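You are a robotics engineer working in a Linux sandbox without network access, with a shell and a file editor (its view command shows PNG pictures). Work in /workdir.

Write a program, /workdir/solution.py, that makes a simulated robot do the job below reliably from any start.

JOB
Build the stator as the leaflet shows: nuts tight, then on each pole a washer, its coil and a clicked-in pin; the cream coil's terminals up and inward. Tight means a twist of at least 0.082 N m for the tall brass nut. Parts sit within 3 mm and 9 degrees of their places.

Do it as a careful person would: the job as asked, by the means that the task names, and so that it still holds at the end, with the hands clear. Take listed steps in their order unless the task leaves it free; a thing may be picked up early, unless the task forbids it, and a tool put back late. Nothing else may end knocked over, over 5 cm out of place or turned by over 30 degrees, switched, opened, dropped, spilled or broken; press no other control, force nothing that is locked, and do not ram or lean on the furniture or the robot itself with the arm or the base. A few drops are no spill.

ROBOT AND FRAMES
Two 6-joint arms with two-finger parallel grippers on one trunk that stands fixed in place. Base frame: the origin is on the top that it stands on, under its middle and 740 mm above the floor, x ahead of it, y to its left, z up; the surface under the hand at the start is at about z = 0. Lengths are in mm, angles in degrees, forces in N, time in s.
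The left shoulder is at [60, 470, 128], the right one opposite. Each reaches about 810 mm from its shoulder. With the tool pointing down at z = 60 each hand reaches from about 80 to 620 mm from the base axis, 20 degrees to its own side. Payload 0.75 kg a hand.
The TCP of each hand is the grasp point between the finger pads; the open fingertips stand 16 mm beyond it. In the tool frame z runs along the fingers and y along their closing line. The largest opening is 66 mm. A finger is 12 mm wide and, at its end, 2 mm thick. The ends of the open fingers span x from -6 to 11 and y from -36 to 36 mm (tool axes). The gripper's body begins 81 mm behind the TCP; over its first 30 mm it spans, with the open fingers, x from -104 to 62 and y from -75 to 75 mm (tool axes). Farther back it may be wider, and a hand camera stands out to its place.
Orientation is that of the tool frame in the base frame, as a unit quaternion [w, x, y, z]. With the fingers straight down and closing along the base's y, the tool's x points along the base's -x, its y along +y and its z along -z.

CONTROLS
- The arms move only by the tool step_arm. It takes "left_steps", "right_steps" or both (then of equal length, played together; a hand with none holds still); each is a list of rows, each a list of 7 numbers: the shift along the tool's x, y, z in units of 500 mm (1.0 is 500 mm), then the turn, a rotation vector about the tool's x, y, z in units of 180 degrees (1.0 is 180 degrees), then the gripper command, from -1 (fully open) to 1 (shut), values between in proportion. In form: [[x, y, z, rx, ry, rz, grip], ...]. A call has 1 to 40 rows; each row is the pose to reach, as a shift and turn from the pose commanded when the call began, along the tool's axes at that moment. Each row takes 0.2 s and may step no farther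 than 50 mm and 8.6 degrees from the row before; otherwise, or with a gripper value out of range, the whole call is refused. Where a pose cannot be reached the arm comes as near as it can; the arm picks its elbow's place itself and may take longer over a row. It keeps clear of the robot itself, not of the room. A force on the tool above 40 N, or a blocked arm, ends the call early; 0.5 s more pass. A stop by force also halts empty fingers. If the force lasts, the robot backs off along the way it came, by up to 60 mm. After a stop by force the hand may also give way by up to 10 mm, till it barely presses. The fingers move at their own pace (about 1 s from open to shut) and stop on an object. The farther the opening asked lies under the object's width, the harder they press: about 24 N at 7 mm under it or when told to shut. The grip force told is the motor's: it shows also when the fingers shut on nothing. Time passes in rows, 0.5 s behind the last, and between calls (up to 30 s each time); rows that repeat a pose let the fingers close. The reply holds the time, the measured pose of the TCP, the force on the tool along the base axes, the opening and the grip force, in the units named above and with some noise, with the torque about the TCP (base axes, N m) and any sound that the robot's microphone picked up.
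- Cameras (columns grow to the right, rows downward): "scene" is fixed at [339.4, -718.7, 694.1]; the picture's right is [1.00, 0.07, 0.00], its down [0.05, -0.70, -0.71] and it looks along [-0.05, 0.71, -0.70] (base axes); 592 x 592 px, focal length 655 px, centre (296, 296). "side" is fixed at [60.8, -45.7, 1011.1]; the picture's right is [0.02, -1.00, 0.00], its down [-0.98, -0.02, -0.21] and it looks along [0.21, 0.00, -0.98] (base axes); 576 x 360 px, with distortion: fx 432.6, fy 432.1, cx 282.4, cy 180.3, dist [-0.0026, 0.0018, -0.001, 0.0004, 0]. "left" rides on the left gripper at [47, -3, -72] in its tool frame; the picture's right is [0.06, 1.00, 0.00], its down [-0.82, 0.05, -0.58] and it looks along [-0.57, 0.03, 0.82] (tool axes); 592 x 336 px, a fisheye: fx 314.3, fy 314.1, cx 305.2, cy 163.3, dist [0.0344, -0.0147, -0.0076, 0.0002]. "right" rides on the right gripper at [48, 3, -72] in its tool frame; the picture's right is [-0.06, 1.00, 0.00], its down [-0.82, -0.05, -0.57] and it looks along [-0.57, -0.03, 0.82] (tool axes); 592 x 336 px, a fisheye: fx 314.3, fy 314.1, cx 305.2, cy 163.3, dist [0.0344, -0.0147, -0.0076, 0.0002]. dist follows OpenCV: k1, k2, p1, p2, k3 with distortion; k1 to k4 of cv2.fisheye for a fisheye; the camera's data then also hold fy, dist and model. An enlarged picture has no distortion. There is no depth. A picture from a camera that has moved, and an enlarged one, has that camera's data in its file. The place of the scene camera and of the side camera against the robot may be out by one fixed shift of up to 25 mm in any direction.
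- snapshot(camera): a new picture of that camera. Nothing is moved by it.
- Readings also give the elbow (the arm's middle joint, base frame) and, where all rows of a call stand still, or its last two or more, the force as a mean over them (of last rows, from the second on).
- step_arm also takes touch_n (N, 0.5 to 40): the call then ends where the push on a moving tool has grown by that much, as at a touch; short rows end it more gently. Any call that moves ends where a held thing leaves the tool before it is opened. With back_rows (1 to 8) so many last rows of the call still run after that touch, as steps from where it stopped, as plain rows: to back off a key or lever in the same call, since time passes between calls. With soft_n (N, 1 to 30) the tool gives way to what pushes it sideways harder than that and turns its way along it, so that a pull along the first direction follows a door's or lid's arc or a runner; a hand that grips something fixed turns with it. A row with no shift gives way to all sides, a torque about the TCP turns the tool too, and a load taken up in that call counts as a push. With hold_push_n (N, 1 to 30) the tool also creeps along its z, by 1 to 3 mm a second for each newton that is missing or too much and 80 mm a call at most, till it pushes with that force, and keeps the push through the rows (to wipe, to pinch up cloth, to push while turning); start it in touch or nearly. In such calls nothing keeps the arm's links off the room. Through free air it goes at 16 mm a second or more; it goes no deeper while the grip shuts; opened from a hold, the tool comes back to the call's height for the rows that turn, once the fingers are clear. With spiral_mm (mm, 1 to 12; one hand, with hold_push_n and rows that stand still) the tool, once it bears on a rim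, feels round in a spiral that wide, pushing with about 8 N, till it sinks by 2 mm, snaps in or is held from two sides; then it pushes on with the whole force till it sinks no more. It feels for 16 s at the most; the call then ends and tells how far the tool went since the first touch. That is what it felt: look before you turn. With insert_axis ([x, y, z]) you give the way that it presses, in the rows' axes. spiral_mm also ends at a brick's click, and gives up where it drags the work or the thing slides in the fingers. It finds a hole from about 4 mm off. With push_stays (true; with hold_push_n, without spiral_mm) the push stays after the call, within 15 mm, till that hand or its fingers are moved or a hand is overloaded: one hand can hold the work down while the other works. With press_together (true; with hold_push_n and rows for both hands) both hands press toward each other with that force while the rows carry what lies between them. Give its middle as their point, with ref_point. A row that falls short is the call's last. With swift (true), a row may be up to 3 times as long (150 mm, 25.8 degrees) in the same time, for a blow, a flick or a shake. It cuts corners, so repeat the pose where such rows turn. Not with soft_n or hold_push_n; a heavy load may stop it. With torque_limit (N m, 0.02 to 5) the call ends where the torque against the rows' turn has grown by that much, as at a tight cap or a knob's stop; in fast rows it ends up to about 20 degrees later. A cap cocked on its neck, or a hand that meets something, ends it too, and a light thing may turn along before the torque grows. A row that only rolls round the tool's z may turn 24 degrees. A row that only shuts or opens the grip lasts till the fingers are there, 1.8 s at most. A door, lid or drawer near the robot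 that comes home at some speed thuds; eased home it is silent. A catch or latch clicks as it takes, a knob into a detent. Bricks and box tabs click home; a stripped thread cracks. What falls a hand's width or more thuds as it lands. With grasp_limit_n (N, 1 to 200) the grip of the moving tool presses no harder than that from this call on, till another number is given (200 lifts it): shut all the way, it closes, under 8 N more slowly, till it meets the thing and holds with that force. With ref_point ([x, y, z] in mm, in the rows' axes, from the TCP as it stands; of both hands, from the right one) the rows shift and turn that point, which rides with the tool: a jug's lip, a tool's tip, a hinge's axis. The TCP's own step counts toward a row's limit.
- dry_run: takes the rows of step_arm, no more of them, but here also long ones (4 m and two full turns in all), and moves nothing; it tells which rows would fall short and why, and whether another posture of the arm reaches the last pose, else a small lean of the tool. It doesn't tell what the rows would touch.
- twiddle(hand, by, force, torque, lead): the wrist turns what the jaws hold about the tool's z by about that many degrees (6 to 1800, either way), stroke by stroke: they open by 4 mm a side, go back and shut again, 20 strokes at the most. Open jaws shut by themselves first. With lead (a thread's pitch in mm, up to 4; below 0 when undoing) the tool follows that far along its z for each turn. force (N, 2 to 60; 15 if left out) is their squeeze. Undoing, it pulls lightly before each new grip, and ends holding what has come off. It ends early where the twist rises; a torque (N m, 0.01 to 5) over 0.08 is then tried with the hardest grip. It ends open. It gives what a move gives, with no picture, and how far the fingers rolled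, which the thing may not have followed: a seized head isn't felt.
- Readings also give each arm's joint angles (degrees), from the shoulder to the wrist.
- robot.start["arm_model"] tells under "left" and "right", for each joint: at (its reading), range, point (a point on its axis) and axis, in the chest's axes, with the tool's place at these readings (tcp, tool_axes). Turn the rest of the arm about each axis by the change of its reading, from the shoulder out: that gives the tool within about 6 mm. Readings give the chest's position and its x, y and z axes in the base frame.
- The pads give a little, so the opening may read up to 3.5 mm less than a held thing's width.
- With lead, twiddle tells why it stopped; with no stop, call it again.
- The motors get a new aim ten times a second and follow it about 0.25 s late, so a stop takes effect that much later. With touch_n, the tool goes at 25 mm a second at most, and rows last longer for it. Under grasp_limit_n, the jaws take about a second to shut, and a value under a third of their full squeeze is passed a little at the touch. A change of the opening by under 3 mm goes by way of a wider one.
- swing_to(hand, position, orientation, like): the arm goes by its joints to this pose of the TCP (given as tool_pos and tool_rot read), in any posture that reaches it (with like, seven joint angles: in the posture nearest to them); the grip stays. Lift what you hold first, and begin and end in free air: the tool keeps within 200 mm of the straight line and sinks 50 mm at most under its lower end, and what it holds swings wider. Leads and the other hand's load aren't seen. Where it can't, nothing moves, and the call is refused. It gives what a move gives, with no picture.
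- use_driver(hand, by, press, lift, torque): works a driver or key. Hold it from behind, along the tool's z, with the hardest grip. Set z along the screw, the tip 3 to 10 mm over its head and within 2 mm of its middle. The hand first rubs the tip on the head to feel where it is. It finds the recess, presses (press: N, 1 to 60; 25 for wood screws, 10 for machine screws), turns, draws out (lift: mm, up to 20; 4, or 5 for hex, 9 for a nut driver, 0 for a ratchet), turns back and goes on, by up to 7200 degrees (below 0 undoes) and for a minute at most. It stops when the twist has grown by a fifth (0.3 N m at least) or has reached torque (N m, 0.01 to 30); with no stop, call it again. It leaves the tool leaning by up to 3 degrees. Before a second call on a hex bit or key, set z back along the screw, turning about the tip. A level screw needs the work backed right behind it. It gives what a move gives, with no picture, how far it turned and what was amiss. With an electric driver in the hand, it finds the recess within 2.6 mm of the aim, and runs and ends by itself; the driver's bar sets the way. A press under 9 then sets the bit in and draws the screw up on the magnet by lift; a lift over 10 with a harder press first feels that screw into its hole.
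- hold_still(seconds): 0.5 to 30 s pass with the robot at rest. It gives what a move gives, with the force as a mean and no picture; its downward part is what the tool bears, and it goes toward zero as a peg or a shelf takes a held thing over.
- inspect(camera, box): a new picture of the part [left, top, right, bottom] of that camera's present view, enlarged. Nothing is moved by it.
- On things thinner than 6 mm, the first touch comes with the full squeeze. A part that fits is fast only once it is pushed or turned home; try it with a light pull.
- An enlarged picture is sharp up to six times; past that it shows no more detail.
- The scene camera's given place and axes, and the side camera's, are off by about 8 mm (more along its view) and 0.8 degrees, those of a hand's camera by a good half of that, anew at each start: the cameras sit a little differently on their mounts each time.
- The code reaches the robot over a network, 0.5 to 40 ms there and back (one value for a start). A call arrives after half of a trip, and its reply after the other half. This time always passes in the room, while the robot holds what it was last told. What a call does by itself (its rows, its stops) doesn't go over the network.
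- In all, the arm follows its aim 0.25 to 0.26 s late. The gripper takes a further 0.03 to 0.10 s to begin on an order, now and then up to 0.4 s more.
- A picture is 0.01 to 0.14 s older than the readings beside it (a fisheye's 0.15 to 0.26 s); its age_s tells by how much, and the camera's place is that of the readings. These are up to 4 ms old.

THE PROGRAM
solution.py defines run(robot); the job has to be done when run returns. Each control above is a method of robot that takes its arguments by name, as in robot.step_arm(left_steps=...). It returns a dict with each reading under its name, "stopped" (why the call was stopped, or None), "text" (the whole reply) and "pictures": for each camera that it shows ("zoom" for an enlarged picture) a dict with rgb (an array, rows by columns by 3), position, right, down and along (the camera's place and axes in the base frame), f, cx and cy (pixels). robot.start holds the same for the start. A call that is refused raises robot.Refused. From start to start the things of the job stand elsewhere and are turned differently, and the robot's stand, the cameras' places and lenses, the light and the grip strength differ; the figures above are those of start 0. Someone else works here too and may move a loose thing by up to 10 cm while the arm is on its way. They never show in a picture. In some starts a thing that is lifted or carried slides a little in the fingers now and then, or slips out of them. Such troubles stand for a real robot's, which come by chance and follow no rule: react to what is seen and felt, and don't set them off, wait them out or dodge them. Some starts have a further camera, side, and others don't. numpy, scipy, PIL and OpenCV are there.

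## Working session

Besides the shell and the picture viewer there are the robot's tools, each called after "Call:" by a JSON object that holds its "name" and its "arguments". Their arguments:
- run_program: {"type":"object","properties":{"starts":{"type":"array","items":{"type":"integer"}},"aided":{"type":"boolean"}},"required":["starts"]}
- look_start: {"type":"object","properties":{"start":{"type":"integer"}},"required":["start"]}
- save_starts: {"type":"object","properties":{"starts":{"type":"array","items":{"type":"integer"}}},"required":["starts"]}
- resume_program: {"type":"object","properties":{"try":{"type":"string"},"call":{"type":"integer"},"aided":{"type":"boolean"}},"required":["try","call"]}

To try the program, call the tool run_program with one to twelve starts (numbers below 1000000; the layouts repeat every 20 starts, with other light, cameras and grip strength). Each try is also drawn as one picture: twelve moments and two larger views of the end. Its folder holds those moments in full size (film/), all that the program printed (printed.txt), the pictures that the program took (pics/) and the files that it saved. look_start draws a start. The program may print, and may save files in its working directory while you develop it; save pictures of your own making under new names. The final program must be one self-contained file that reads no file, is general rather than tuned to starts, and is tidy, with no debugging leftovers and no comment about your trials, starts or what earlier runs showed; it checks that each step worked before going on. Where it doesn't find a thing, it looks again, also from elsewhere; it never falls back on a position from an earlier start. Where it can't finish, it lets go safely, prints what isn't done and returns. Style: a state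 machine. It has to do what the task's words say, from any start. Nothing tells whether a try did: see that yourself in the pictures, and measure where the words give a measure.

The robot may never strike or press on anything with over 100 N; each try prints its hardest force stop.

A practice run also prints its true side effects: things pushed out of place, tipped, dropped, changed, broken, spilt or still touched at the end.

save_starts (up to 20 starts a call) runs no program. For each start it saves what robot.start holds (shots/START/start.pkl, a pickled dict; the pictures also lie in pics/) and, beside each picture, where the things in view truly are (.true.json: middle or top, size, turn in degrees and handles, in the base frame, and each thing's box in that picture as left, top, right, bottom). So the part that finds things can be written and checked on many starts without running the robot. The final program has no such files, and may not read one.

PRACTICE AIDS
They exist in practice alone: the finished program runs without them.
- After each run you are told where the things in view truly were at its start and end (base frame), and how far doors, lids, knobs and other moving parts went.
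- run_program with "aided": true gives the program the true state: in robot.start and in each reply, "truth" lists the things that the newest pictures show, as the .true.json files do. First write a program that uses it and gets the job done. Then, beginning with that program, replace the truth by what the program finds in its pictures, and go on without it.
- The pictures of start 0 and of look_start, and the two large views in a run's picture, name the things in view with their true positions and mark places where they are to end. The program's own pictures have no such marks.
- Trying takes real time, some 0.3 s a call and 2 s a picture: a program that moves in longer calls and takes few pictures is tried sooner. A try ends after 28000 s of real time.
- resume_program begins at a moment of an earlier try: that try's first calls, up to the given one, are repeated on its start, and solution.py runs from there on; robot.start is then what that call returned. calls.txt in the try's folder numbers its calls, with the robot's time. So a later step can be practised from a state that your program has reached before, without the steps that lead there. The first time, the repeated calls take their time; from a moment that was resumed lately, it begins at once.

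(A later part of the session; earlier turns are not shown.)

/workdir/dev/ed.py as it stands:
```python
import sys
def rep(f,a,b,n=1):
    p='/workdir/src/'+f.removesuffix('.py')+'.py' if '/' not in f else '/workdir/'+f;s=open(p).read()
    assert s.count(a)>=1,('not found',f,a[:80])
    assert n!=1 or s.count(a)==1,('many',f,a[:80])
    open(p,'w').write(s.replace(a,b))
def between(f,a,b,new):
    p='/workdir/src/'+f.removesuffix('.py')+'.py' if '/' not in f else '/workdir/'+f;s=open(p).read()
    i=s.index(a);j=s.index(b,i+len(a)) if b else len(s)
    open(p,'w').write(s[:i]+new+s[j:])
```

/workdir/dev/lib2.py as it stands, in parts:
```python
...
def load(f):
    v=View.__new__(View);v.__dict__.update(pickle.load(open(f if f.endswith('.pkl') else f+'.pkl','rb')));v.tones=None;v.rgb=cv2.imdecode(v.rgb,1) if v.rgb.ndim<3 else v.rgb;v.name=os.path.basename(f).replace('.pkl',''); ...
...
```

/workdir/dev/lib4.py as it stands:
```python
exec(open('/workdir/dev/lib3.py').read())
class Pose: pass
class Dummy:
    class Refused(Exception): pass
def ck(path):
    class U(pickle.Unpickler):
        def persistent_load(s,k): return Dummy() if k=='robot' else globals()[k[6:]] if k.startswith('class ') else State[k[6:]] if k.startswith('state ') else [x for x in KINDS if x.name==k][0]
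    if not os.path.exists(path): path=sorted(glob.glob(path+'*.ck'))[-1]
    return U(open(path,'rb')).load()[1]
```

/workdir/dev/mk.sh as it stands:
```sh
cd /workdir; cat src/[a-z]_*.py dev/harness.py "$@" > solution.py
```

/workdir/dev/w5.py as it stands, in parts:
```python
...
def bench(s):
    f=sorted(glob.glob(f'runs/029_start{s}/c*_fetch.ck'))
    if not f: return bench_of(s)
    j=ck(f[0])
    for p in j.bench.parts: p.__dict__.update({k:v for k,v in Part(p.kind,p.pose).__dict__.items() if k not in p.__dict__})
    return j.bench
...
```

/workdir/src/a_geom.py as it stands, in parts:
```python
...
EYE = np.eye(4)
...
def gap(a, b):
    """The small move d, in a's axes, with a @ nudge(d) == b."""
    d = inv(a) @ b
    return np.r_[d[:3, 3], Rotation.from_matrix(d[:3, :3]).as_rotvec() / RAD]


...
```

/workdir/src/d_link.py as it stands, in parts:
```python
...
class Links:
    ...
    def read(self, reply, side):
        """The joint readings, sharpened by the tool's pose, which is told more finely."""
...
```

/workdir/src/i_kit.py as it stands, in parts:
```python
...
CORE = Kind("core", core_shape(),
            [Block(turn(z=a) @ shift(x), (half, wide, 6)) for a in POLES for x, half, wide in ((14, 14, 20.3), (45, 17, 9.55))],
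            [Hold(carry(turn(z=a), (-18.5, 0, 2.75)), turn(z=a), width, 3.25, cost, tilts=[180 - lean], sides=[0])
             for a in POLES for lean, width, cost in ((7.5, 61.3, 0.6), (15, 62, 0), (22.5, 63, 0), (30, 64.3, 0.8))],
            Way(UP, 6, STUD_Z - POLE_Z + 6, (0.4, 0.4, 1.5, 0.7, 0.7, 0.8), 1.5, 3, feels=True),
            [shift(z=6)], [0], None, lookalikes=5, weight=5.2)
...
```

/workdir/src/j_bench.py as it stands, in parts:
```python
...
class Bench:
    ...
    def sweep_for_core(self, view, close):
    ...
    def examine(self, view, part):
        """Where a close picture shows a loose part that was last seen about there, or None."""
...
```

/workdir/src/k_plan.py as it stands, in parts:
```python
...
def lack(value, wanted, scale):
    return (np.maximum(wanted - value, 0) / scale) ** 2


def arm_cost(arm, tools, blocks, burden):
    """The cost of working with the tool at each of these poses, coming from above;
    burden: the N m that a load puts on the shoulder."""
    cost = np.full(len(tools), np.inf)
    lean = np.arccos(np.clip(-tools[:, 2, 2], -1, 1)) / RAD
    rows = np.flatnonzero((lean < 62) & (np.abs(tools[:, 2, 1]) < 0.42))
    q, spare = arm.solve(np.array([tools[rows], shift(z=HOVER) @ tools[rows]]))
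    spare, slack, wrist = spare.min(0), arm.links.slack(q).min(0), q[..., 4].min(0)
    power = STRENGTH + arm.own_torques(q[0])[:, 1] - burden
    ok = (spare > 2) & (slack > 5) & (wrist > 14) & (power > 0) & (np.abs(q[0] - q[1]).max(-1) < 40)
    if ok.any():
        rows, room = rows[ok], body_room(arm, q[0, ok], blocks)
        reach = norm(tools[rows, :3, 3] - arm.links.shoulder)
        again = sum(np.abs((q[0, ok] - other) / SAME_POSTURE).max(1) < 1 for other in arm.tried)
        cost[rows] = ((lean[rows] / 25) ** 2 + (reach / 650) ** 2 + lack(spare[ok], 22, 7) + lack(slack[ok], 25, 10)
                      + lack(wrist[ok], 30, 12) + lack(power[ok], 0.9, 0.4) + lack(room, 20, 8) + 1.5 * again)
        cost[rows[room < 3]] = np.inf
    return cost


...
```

```bash
cd /workdir; cat src/g_room.py; cat dev/harness.py; cat dev/w5.py; cat dev/sum.py
```

```text
# ---------------------------------------------------------------------------------------------
# What stands in the way, and moves that keep clear of it.
# ---------------------------------------------------------------------------------------------

class Block:
    """A box about a pose, with its upright edges rounded by radius."""

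    def __init__(self, pose, half, radius=0.0):
        self.pose, self.half, self.radius = pose, np.array(half, float), radius

    def moved(self, pose):
        return Block(pose @ self.pose, self.half, self.radius)

    def distance(self, points):
        out = np.abs((points - self.pose[:3, 3]) @ self.pose[:3, :3]) - self.half
        x, y, z = out[..., 0] + self.radius, out[..., 1] + self.radius, out[..., 2]
        return off_corner(off_corner(x, y) - self.radius, z)

    def corners(self, n=2):
        return carry(self.pose, lattice(*(np.linspace(-h, h, n) for h in self.half)))


def off_corner(a, b):
    """The distance from the quarter of a plane in which both a and b are negative."""
    return np.sqrt(np.maximum(a, 0) ** 2 + np.maximum(b, 0) ** 2) + np.minimum(np.maximum(a, b), 0)


def lattice(*axes):
    return np.array(list(itertools.product(*axes)), float)


def post(radius, low, high, x=0.0, y=0.0):
    return Block(shift(x, y, (low + high) / 2), (radius, radius, (high - low) / 2), radius)


TRUNK = [post(51, 0, 58), post(37, 0, 108), Block(shift(0, 0, 100) @ turn(y=-22) @ shift(z=300), (23, 23, 300), 23)]
FIXTURE_BLOCKS = [Block(shift(z=BASE_Z / 2), (60, 82, BASE_Z / 2)), post(72.3, 8, PLATE_Z), post(26, 0, BOSS_Z)]
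FIXTURE_BLOCKS += [post(12.7, 0, HUB_Z)] + [post(6, 0, 11, x, y) for x in (-48, 48) for y in (-70, 70)]
FIXTURE_BLOCKS += [post(2.5, 0, STUD_Z, STUD_RADIUS).moved(turn(z=angle)) for angle in STUDS]

# The hand behind its fingers, as balls: x, y, z in the tool's frame, and radius.
HAND_BALLS = np.vstack([lattice((-14, 14), np.linspace(-63, 63, 7), [-95], [17]),
                        lattice((-90, -68, -46), (-18, 18), (-112, -136), [19]),
                        lattice([0], [0], (-125, -160, -200), [42]),
                        [[52, 0, -80, 13], [32, 0, -88, 10]]])
FOREARM_RADIUS, AMPLE = 38.0, 30.0  # mm; more room than AMPLE is not measured


def finger_points(width):
    points = []
    for corners in finger_corners(width, -70):
        rings = corners[:4] + (corners[4:] - corners[:4]) * np.array([0, 4, 8, 13, 20, 29, 42, 58, 75])[:, None, None] / 85
        points += [rings, (rings[:, ::2] + rings[:, 1::2]) / 2]
    return np.vstack([p.reshape(-1, 3) for p in points])


OPEN_FINGERS = finger_points(OPEN)


def clearance(points, blocks, radii=0.0, most=5.0):
    """For each set of points or balls (sets x points x 3), the least distance to any block, up to `most` mm."""
    least, girth = np.full(len(points), most), np.reshape(radii, (-1, 1))
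    low, high = (points - girth).min(1), (points + girth).max(1)
    for block in blocks:
        middle, extent = block.pose[:3, 3], np.abs(block.pose[:3, :3]) @ block.half
        apart = np.maximum(middle - extent - high, low - middle - extent).max(1)
        near = np.flatnonzero(apart < least)
        if len(near):
            least[near] = np.minimum(least[near], (block.distance(points[near]) - radii).min(1))
    return least


def placed(poses, points):
    return (poses[:, :3, :3] @ points.swapaxes(-1, -2) + poses[:, :3, 3:]).swapaxes(1, 2)


def body_room(arm, q, blocks):
    """Room left round the hand's body and the forearm, for a stack of joint readings."""
    _, places, poses = arm.links.chain(q + arm.offset)
    forearm = places[:, 2, None] + (places[:, 3] - places[:, 2])[:, None] * np.linspace(0, 0.85, 6)[:, None]
    hand = placed(poses, HAND_BALLS[:, :3])
    foot = post(118, 0, 80, *arm.links.shoulder[:2])
    waist = post(85, 0, 175, *arm.links.shoulder[:2])
    return np.minimum.reduce([clearance(hand, blocks + [foot, waist], HAND_BALLS[:, 3], AMPLE),
                              clearance(forearm, blocks, FOREARM_RADIUS, AMPLE),
                              clearance(placed(poses, OPEN_FINGERS), [foot], 0, AMPLE),
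                              (hand[..., 2] - HAND_BALLS[:, 3]).min(1), forearm[..., 2].min(1) - FOREARM_RADIUS])


def free_room(arm, q, blocks, load=None):
    """Room left round the whole hand, with the points of a load, in free air."""
    points = placed(arm.pose(q), OPEN_FINGERS if load is None else np.vstack([finger_points(arm.width), load]))
    return np.minimum.reduce([clearance(points, blocks, 0, AMPLE), points[..., 2].min(1), body_room(arm, q, blocks)])


def reachable(arm, poses, spare=1.0):
    """Joint readings for a stack of poses, and which of them the arm can take."""
    q, left = arm.solve(poses)
    return q, (left > spare) & (arm.links.slack(q) > 3.5) & (q[..., 4] > 12)


def travel(arm, goal, blocks, clutter, load=None):
    """Goes by the joints to these readings, over raised stations where the direct way is too close
    to the blocks or to a layer of clutter, so many mm high, that may lie anywhere."""
    if not arm.in_step:
        arm.regain_step()
    best, best_path = -np.inf, None
    for route in detours(arm, np.array([arm.q, goal])):
        if arm.links.slack(np.array(route[1:])).min() > 0:
            path = np.vstack([arm.q] + [eased(arm, a, b, arm.weight > 0) for a, b in zip(route, route[1:])])
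            gone = np.r_[0, np.cumsum(norm(np.diff(arm.pose(path)[:, :3, 3], axis=0)))]
            rooms = [free_room(arm, path, group, load) for group in (blocks, [Block(EYE, (2000, 2000, clutter))])]
            wanted = [np.minimum(room[0] + slope * gone, room[-1] + slope * (gone[-1] - gone)).clip(max=25) - 3
                      for room, slope in zip(rooms, (0.1, 0.5))]
            spare = np.subtract(rooms, wanted).min()
            if spare > best and rooms[0].min() > min(rooms[0][0], rooms[0][-1], 6) - 3:
                best, best_path = spare, path[1:]
            if best >= 0:
                break
    if best_path is None:
        raise Stuck(f"the {arm.side} arm has no free way")
    arm.follow(best_path)
    arm.confirm()


def detours(arm, ends):
    def raised(q, height):
        pose = arm.pose(q)
        back = unit((arm.links.shoulder - pose[:3, 3]) * [1, 1, 0])
        for pull in (0, 0.3, 0.7, 1.2):
            q, ok = reachable(arm, shift(*height * (UP + pull * back)) @ pose)
            if ok:
                break
        return q if ok else None

    yield list(ends)
    for heights in ((40, 0), (0, 40), (40, 40), (90, 40), (40, 90), (90, 90), (160, 160)):
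        stations = [raised(q, height) for q, height in zip(ends, heights) if height]
        if all(q is not None for q in stations):
            yield [ends[0], *stations, ends[1]]
    folded = [np.r_[q[0], 5, 80, 0, 85, q[5]] for q in ends]
    for height in (40, 90):
        stations = [raised(q, height) for q in ends]
        yield [q for q in (ends[0], stations[0], *folded, stations[1], ends[1]) if q is not None]


def eased(arm, a, b, gentle):
    """Rows from a to b that gather and lose speed over two rows each."""
    poses = arm.links.tool(np.linspace(a, b, 13))
    steps = np.abs(np.array([gap(p, n) for p, n in zip(poses, poses[1:])]))
    count = 12 * max(norm(steps[:, :3]).max() / 42, norm(steps[:, 3:]).max() / 7.6) * (1.6 if gentle else 1)
    count = int(count + 2.5)
    speed = np.minimum(np.minimum(np.arange(count), np.arange(count)[::-1]) + 1, 3)
    return a + (b - a) * (np.cumsum(speed) / speed.sum())[:, None]


def viewpoints(arm, target, distance, blocks, aside):
    """Joint readings from which the hand camera sees a point, so many degrees aside from the tool's z;
    and for each the direction from the point to the camera."""
    sight = np.array([-np.sin(aside * RAD), 0, np.cos(aside * RAD)])
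    leans = [EYE] + [turn(z=way) @ turn(y=tilt) @ turn(z=-way) for tilt in (15, 30, 40) for way in range(0, 360, 45)]
    poses = np.array([shift(*target) @ lean @ turn(z=yaw) @ turn(y=180) @ shift(*-(arm.mount[:3, 3] + distance * sight))
                      for lean in leans for yaw in range(0, 360, 30)])
    q, ok = reachable(arm, poses, 4)
    q = q[ok]
    q = q[free_room(arm, q, blocks) > 25] if len(q) else q
    return q, unit((arm.pose(q) @ arm.mount)[:, :3, 3] - target)


def effort(arm, q):
    """About how many seconds a move to these readings takes."""
    return np.abs((q - arm.q) / [22, 22, 25, 38, 38, 38]).max(-1)




# ======================= development harness (not part of the final program) =======================
import pickle,time,os,glob,traceback,json
np.set_printoptions(precision=2, suppress=True, linewidth=250)
LOG=open('log.txt','a')
def log(*a): print(*a,file=LOG,flush=True)
class Spy:
    def __init__(s,robot,n=0): s.r=robot;s.start=robot.start;s.Refused=robot.Refused;s.n=n;s.last=robot.start;s.t=robot.start['time'];s.tr=open('trace.txt','a')
    def __getattr__(s,name):
        if name.startswith('__'): raise AttributeError(name)
        f=getattr(s.r,name)
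        def g(**k):
            s.n+=1
            r=f(**k)
            if 'time' in r: s.last=r;s.t=r['time']
            side=k.get('hand') or k.get('camera') or ('left' if 'left_steps' in k else 'right' if 'right_steps' in k else JOB[0].arm.side)
            ex=[l for l in r['text'].split('\n') if l and not l.startswith(('left_','right_','chest','time','stops so far','truth','right joints','left joints'))]
            if side+'_tool_pos' in r: print(s.n,'%.1f'%s.t,name,side[0],len(k.get(side+'_steps',())),np.array(r[side+'_tool_pos']),'F',np.array(r[side+'_force']),'M',r[side+'_moment'][2],'w',r[side+'_grip_width'],'g',r[side+'_grasp_force'],'J6',r[side+'_joint angles'][6],{a:b for a,b in k.items() if a in('torque_limit','spiral_mm')} or '',ex or '',file=s.tr,flush=True)
            if name not in('inspect','snapshot') and (ex or r.get('stopped')) and 'torque_limit' not in k: log('     #%d'%s.n,r.get('stopped') or '',[e[:200] for e in ex])
            return r
        return g
JOB=[None];SPY=[None]
def keep(view,name): pickle.dump(dict(view.__dict__,slopes={},maps={},tones=None,rgb=cv2.imencode('.png',view.rgb)[1]),open(name+'.pkl','wb'))
def draw(view,shape,pose,blockers):
    if not hasattr(view,'no'): return
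    back=inv(view.pose);o=Outline(view,shape,back@pose,[(a,back@b) for a,b in blockers],most=260)
    im=IM.setdefault(view.no,view.rgb[:,:,::-1].copy())
    if len(o.rows):
        m,c=o.nearest_edges(2)
        for p,ok in zip(o.pixels,(np.abs(m)<1.2)&(c>0.2)): cv2.circle(im,tuple((p*8).astype(int)),8,(0,255,0) if ok else (0,0,255),-1,cv2.LINE_AA,3)
    cv2.imwrite('v%04d.jpg'%view.no,im)
    for k in list(IM):
        if k!=view.no: del IM[k]
IM={};FITS=[]
_look=Arm.look
def look(self,*a):
    v=_look(self,*a);v.no=SPY[0].n;keep(v,'v%04d'%v.no);cv2.imwrite('v%04d.jpg'%v.no,v.rgb[:,:,::-1]);return v
Arm.look=look
_locate=locate
def locate(view,shape,guesses,cov,reach=0.0,blockers=(),tries=3):
    f=_locate(view,shape,guesses,cov,reach,blockers,tries);FITS.append((f,shape,blockers,f.quality));return f
def traced(cls,name,after):
    f=getattr(cls,name)
    def g(self,*a,**k):
        del FITS[:];pre=copy.copy(JOB[0].task);pp=pre and pre.part.pose;r=f(self,*a,**k);after(self,r,pre,pp,*a);return r
    setattr(cls,name,g)
def best(view,shape):
    L=[x for x in FITS if x[1] is shape]
    if not L: return 'none'
    f,_,bl,q=max(L,key=lambda x:x[0].quality);draw(view,shape,f.pose,bl);return 'v%d q%.2f n%d/%d'%(view.no,f.quality,f.count,len(L))
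traced(Bench,'examine',lambda s,r,pre,pp,view,part:log('   examine',best(view,part.kind.shape),None if r is None else gap(part.pose,r),None if r is None else 'z %.1f'%r[2,3]))
traced(Job,'find_load',lambda s,r,pre,pp,view:log('   load',best(view,s.task.part.kind.shape),gap(inv(pre.held),inv(s.task.held)),'w',s.arm.width))
_seat_in=Job.seat_in
def seat_in(s,view,seat,others=()):
    n=len(FITS);r=_seat_in(s,view,seat,others);L=FITS[n:];f=L[-1];del FITS[n:];draw(view,f[1],f[0].pose,f[2]);log('   base q%.2f n%d/%d'%(f[0].quality,f[0].count,len(L)),*['(%.2f/%d)'%(x[0].quality,x[0].count) for x in L[:-1]],gap(s.bench.seat_pose(seat),r));return r
Job.seat_in=seat_in
traced(Job,'find_on_seat',lambda s,r,pre,pp,view:log('   onseat',best(view,s.task.part.kind.shape),r,r and np.array(s.dbg),'done' if s.task.seat.done else ''))
_disc=Bench.discover
def discover(s,kind,views,wanted):
    r=_disc(s,kind,views,wanted);log('   discover',kind.name,[v.no for v in views][-1:],' '.join('(%.0f,%.0f,%.0f|%.1f q%.2f)'%(*p.pose[:3,3],p.pose[2,2],p.q) for p in r),'' if len(r)==wanted else 'MISSING');return r
Bench.discover=discover
_sight=Calibration.sight
def sight(s,arm,view):
    del FITS[:];r=_sight(s,arm,view);log('   sight',arm.side,r,best(view,FIXTURE),s.values[24:]);return r
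Calibration.sight=sight
_settle=Arm.settle
def settle(s,goal,point=PAD,slack=(0.6,0.6,0.6,1,1,1),axes=np.eye(3),rounds=12):
    n=SPY[0].n;r=_settle(s,goal,point,slack,axes,rounds);log('   settle',r,SPY[0].n-n,s.miss(goal,point,np.ones(6),axes)[0]);return r
Arm.settle=settle
def depthlog(name,cls):
    f=getattr(cls,name)
    def g(s,*a,**k):
        j=JOB[0];d=j.depth();r=f(s,*a,**k);log('   %s %.1f -> %.1f'%(name,d,j.depth()),gap(j.task.target,j.arm.pose()@j.task.held),'F',j.arm.force);return r
    setattr(cls,name,g)
depthlog('slide_on',Job);depthlog('feel',Arm)
_tighten=Job.tighten
def tighten(s):
    del TW[:];r=_tighten(s);log('   tighten',' '.join(TW),np.array(s.task.part.twists),s.task.part.fast);return r
Job.tighten=tighten
_twist=Arm.twist;TW=[]
def twist(s,*a): r=_twist(s,*a);TW.append('%.3f/%.1f'%(r,s.width));return r
Arm.twist=twist
class Pick(pickle.Pickler):
    def persistent_id(s,o):
        if isinstance(o,Spy): return 'robot'
        if isinstance(o,Kind): return o.name
        if isinstance(o,State): return 'state '+o.name
        if isinstance(o,type) and globals().get(o.__name__) is o and o.__module__==Spy.__module__: return 'class '+o.__name__
def restore(robot,path):
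    class U(pickle.Unpickler):
        def persistent_load(s,k): return robot if k=='robot' else globals()[k[6:]] if k.startswith('class ') else State[k[6:]] if k.startswith('state ') else [x for x in KINDS if x.name==k][0]
    return U(open(path,'rb')).load()
def describe(job):
    t=job.task
    if not t: return ''
    lean=np.arccos(np.clip(-((t.part.pose@t.grip)[2,2]),-1,1))/RAD
    return '%s %s (%.0f,%.0f) seat%.0f lean%.0f try%d miss%d%s'%(t.part.kind.name,t.arm.side,*t.part.pose[:2,3],heading(t.seat.place[:,3]),lean,t.seat.tries,t.misses,'' if t.spot is None else ' stage(%.0f,%.0f)'%tuple(t.spot[:2,3]))
RESUME=None;UNTIL=lambda job,state:False
def run(robot):
    robot=SPY[0]=Spy(robot);notes=[]
    if RESUME: robot.n,job,state=restore(robot,RESUME)
    else: job,state=Job(robot),State.CALIBRATE
    JOB[0]=job
    for a in job.arms: a.lens.rgb=a.lens.rgb[:1,:1]
    try:
        while state is not State.FINISH and not UNTIL(job,state):
            log('#%d t%.0f cpu%.0f %s'%(robot.n,robot.t,time.process_time(),state.name),describe(job) if state in(State.FETCH,State.RECOVER,State.CARRY) else '')
            with open('c%04d_%s.ck'%(robot.n,state.value),'wb') as f: Pick(f).dump((robot.n,job,state))
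            if state is State.SEARCH: notes.append('search %s'%job.missing[0].name.split()[0])
            try:
                state=getattr(job,state.value)()
            except (Stuck,robot.Refused) as trouble:
                job.troubles+=1;job.arm.lose_step();log('   TROUBLE',repr(trouble)[:300]);notes.append('#%d %s'%(robot.n,str(trouble)[:70]))
                state=State.RECOVER if job.troubles<MOST_TROUBLES else job.give_up(str(trouble))
        if state is State.FINISH: job.finish()
    except Exception:
        log(traceback.format_exc());print(traceback.format_exc()[-200:])
    log('END #%d t%.0f rss%d'%(robot.n,robot.t,__import__('resource').getrusage(0).ru_maxrss//1024),job.reason);print('; '.join(notes)[-200:]);job.report()
src=open('/workdir/dev/w4.py').read()
exec(open('/workdir/dev/lib4.py').read())
ONLY=os.environ.get('ONLY')
def lean(T): return np.arccos(np.clip(-T[2,2],-1,1))/RAD
exec(src[src.index('def mkblock'):src.index('def lean')])
def bench(s):
    f=sorted(glob.glob(f'runs/029_start{s}/c*_fetch.ck'))
    if not f: return bench_of(s)
    j=ck(f[0])
    for p in j.bench.parts: p.__dict__.update({k:v for k,v in Part(p.kind,p.pose).__dict__.items() if k not in p.__dict__})
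    return j.bench
exec(src[src.index('for s in map'):].replace('bench_of(s)','bench(s)').replace("K=step[0].kind;","K=step[0].kind\n        if ONLY and K.name[:3] not in ONLY: continue\n        "))
import sys,glob,re
# per grasp: kind letter, arm, then marks: s stage, m miss, f feel, ! settle failed, ? weak fit, + regrip on seat
for d in sorted(glob.glob(f'/workdir/runs/{sys.argv[1]}_start*'),key=lambda d:int(d.split('start')[1])):
    if len(sys.argv)>2 and d.split('start')[1] not in sys.argv[2:]: continue
    out=[];last=None;miss=0;L=open(d+'/log.txt').read().split('\n')
    for l in L:
        if m:=re.match(r'#(\d+) t\d+ cpu(\d+) FETCH (\w+).*? (left|right) .*seat(-?\d+) lean(\d+) try(\d+)',l):
            key=(m[3],m[5]);miss=0;cpu=m[2]
            out.append(('+' if key==last else ' %s#%s'%(m[3][:3],m[1]))+m[4][0].upper()+('s' if 'stage' in l else ''));last=key
        elif m:=re.search(r'CARRY.*miss(\d+)',l):
            if int(m[1])>miss: out.append('m');miss=int(m[1])
        elif 'settle False' in l: out.append('!')
        elif l.startswith('   feel'): out.append('f')
        elif 'TROUBLE' in l: out.append('[T]')
        elif ' SEARCH' in l: out.append('[S%s]'%l.split()[0])
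        elif (m:=re.match(r'   (load|examine|onseat|base).* q(\d\.\d+)',l)) and float(m[2])<0.6: out.append('?'+m[1][0])
        elif l.startswith('END'): out.append(' '+l+' cpu'+cpu)
        elif 'Traceback' in l: out.append(' CRASH')
        elif 'heard' in l and 'snap' not in l: out.append('[%s]'%l.split('heard:')[1][:12])
    print(d.split('start')[1],''.join(out))
```

```bash
cd /workdir; python3 - <<'E'
import sys;sys.path.insert(0,'/workdir/dev')
from ed import *
rep('k_plan','lack(power[ok], 0.9, 0.4)','lack(power[ok], 0.9, 0.3)')
E
: > dev/opt.py; sh dev/mk.sh; nproc; (ONLY=cor timeout 500 python3 dev/w5.py 2 11 19 3 7 14 13 > /tmp/a.txt 2>&1 &) ; timeout 500 python3 dev/w5.py 16 5 12 2>&1 | cut -c1-400; cat /tmp/a.txt | cut -c1-300
```

```text
2
16 20s | cor L15>stage(150,40)6 R15:2 | nut R7:1+r0:1 R8:1+r0:1 | was R7:4s6+r8:2 R7:5s6+r8:2 R7:4s6+r8:2 R7:5s8+r7:3 R30:10s4+r8:2 | cre L37:7 | cop R7:1 L7:1 | gre R6:1 R1:2 | pin R14:2 R14:2 R14:2 L15:2 R7:3 | pic R8:2
5 50s | cor L15:2 | nut R14:2+l0:1 L15:2+l0:1 | was R7:5s6+l8:3 L8:5s6+l8:3 L8:5s6+l8:3 L8:5s6+l8:3 L8:6s8+l0:4 | cre L8:1 | cop L7:1 L7:1 | gre L6:1 L8:3 | pin R7:2 R15:3 R14:5s6+l8:3 R44>stage(130,-106)24 L30:10 R45>stage(130,-106)25 L30:10 | pic L1:3
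12 47s | cor L22:3 | nut L9:4+l0:1 R30:5+r0:1 | was R7:5s6+r15:3 R7:5s6+r8:3 R7:5s6+r8:3 R14:6s6+l15:3 NONE(185,-277) | cre L8:1 | cop L7:1 R9:2 | gre L7:1 R23:4 | pin R14:2 R15:2 R14:2 L15:3 L44>stage(110,138)23 L30:10 | pic R8:8
2 1s | cor L23:8
11 0s | cor L31:7
19 1s | cor L15>stage(170,92)11 R30:6
3 1s | cor L15>stage(150,107)13 R30:9
7 1s | cor L15>stage(110,98)11 R30:7
14 1s | cor L30>stage(110,-102)13 R15:1
13 0s | cor L15:2
```

```bash
cd /workdir; cat dev/lib4.py | head -30; cat dev/w2.py | head -40; grep -n "" runs/029_start13/log.txt | sed -n 25,80p | cut -c1-170
```

```text
exec(open('/workdir/dev/lib3.py').read())
class Pose: pass
class Dummy:
    class Refused(Exception): pass
def ck(path):
    class U(pickle.Unpickler):
        def persistent_load(s,k): return Dummy() if k=='robot' else globals()[k[6:]] if k.startswith('class ') else State[k[6:]] if k.startswith('state ') else [x for x in KINDS if x.name==k][0]
    if not os.path.exists(path): path=sorted(glob.glob(path+'*.ck'))[-1]
    return U(open(path,'rb')).load()[1]
exec(open('/workdir/dev/lib3.py').read())
if __name__=='__main__':
    ims=[]
    for s in map(int,sys.argv[2:]):
        B,V=survey(s,sys.argv[1]);ims.append(plot(B,V))
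        pickle.dump(dict(F=B.fixture,leaflet=B.leaflet,boards=[b.__dict__ for b in B.boards],racks=[b.__dict__ for b in B.racks],parts=[(p.kind.name,p.pose) for p in B.parts]),open(f'/tmp/bench{s}.pkl','wb'))
        cv2.imwrite(f'/tmp/map{s}.png',ims[-1])
        for t in things(s):
            K=[k for k in KINDS if all(w in t['name'] for w in k.name.split())][0]
            d=[norm(p.pose[:2,3]-t['centre'][:2]) for p in B.parts if p.kind is K]
            if min(d+[99])>15: print('   off',t['name'],t['centre'],min(d+[99]))
25:#67 t176 cpu59 CARRY core left (344,298) seat0 lean0 try1 miss0
26:   load v69 q0.20 n512/2 [0. 0. 0. 0. 0. 0.] w 29.0
27:#69 t185 cpu60 SET_DOWN 
28:   load v71 q0.94 n368/2 [12.28  0.1  -2.62 -0.1  -6.63 -0.04] w 18.8
29:   settle True 3 [-0.36  3.05 -0.9   0.34  0.05 -0.06]
30:#79 t202 cpu60 PLAN 
31:#79 t202 cpu60 FETCH core left (150,82) seat0 lean8 try2 miss0
32:   examine v81 q0.22 n700/2 None None
33:#81 t204 cpu61 SEARCH 
34:   discover core [83]  MISSING
35:   discover core [85]  MISSING
36:   discover core [87]  MISSING
37:   discover core [89] (149,80,7|1.0 q0.51) 
38:#89 t219 cpu65 PLAN 
39:#89 t219 cpu65 FETCH core left (149,80) seat0 lean5 try3 miss0
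40:   examine v91 q0.24 n700/2 None None
41:#91 t225 cpu66 SEARCH 
42:   discover core [93]  MISSING
43:   discover core [95]  MISSING
44:   discover core [97]  MISSING
45:   discover core [99]  MISSING
46:   discover core [101]  MISSING
47:   discover core [105]  MISSING
48:   discover core [108]  MISSING
49:   discover core [111]  MISSING
50:   discover core [114]  MISSING
51:   discover core [116]  MISSING
52:   discover core [119]  MISSING
53:   discover core [122]  MISSING
54:   discover core [125]  MISSING
55:   discover core [127]  MISSING
56:   discover core [129]  MISSING
57:   discover core [132]  MISSING
58:   discover core [134]  MISSING
59:   discover core [137]  MISSING
60:   discover core [140]  MISSING
61:   discover core [143]  MISSING
62:   discover core [146]  MISSING
63:   discover core [148]  MISSING
64:   discover core [151]  MISSING
65:   discover core [154]  MISSING
66:   discover core [157]  MISSING
67:   discover core [159]  MISSING
68:   discover core [161]  MISSING
69:#161 t402 cpu92 PLAN 
70:#161 t402 cpu92 SEARCH 
71:   discover core [163]  MISSING
72:   discover core [166]  MISSING
73:   discover core [168]  MISSING
74:   discover core [170]  MISSING
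75:   discover core [172]  MISSING
76:   discover core [175]  MISSING
77:   discover core [178]  MISSING
78:   discover core [181]  MISSING
79:   discover core [183]  MISSING
80:   discover core [185]  MISSING
```

```bash
cd /workdir; cat > dev/w6.py <<'E'
exec(open('/workdir/dev/lib4.py').read())
j=ck('runs/029_start13/c0079_fetch')
for n in (81,83,85,89,91):
    v=load('runs/029_start13/v%04d.pkl'%n);t=time.time()
    if n in(81,91):
        p=j.bench.examine(v,j.task.part);print(n,'examine',None if p is None else gap(EYE,p),time.time()-t)
    else:
        b=copy.copy(j.bench);b.parts=[p for p in b.parts if p.kind is not CORE]
        f=b.sweep_for_core(v,True);print(n,f.quality,f.share,gap(EYE,f.pose),time.time()-t)
E
python3 dev/w6.py; cat dev/lib3.py | head -30
```

```text
81 examine [150.99  79.98  19.25 -14.22   4.29  -0.68] 0.9863412380218506
83 0.9966410892636361 1.0 [151.56  79.44  19.42 -14.35   3.9   -0.75] 1.2571358680725098
85 0.9037336225110143 1.0 [150.22  79.57  18.82 -14.72   3.86  -1.02] 1.5044641494750977
89 0.8547801587591403 1.0 [150.29  78.52  19.14 -14.3    4.13  -0.87] 1.3803589344024658
91 examine [150.63  80.15  19.22 -14.09   4.28  -0.49] 0.8834178447723389
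exec(open('/workdir/dev/lib2.py').read())
class R: pass
def arms_of(s):
    r=R();r.start=pickle.load(open(f'shots/{s%20}/start.pkl','rb'));return [Arm(r,x) for x in ('right','left')]
import json
def things(s):
    P=[]
    for f in glob.glob(f'shots/{s%20}/pics/*.true.json'):
        for t in json.load(open(f))['things']:
            if not any(p['name']==t['name'] and norm(np.subtract(p['centre'],t['centre']))<5 for p in P):P.append(t)
    return P
def hsv(v):
    im=cv2.GaussianBlur(v.rgb,(0,0),1).astype(np.float32);g=np.median(im[v.free],0)
    return cv2.cvtColor(im/g,cv2.COLOR_RGB2HSV)
def ortho(V,z=0,res=1.0):
    xs=np.arange(720,-40,-res);ys=np.arange(560,-600,-res);P=np.stack(np.broadcast_arrays(xs[:,None],ys[None],z),-1).astype(float)
    best=np.zeros(P.shape[:2]);im=np.zeros(P.shape,np.uint8)
    for v in V:
        c=carry(inv(v.pose),P);px=v.project(c);sc=v.shows(px)*unit(v.pose[:3,3]-P)[...,2];m=sc>best;best[m]=sc[m]
        im[m]=cv2.remap(v.rgb,px.astype(np.float32),None,cv2.INTER_LINEAR)[m]
    return im[:,:,::-1].copy()
COUNT={k:sum(len(st) for st in leaflet_steps() if st[0].kind is k) for k in KINDS}
def survey(s,run='023',verbose=True):
    V=[load(f) for f in sorted(glob.glob(f'runs/{run}_start{s}/s??.pkl'))]
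    B=Bench(arms_of(s));B.fixture=V[0].F;t0=time.time();B.find_leaflet(V);B.find_racks(V)
    o=[]
    for k in KINDS:
        f=B.discover(k,V,COUNT[k])
        o.append('%s %s'%(k.name[:3],','.join('%.0f%s'%(100*p.q,'*'*int(abs(p.pose[2,2])<.9 or k is PIN and p.pose[2,2]<0)) for p in f))+('' if len(f)==COUNT[k] else ' MISSING'))
    print(s,'%.0fs'%(time.time()-t0),' '.join(o),flush=True)
```

```bash
cd /workdir; : > dev/opt.py; sh dev/mk.sh; python3 -c "import ast;ast.parse(open('solution.py').read())"
```

```text
(no output)
```

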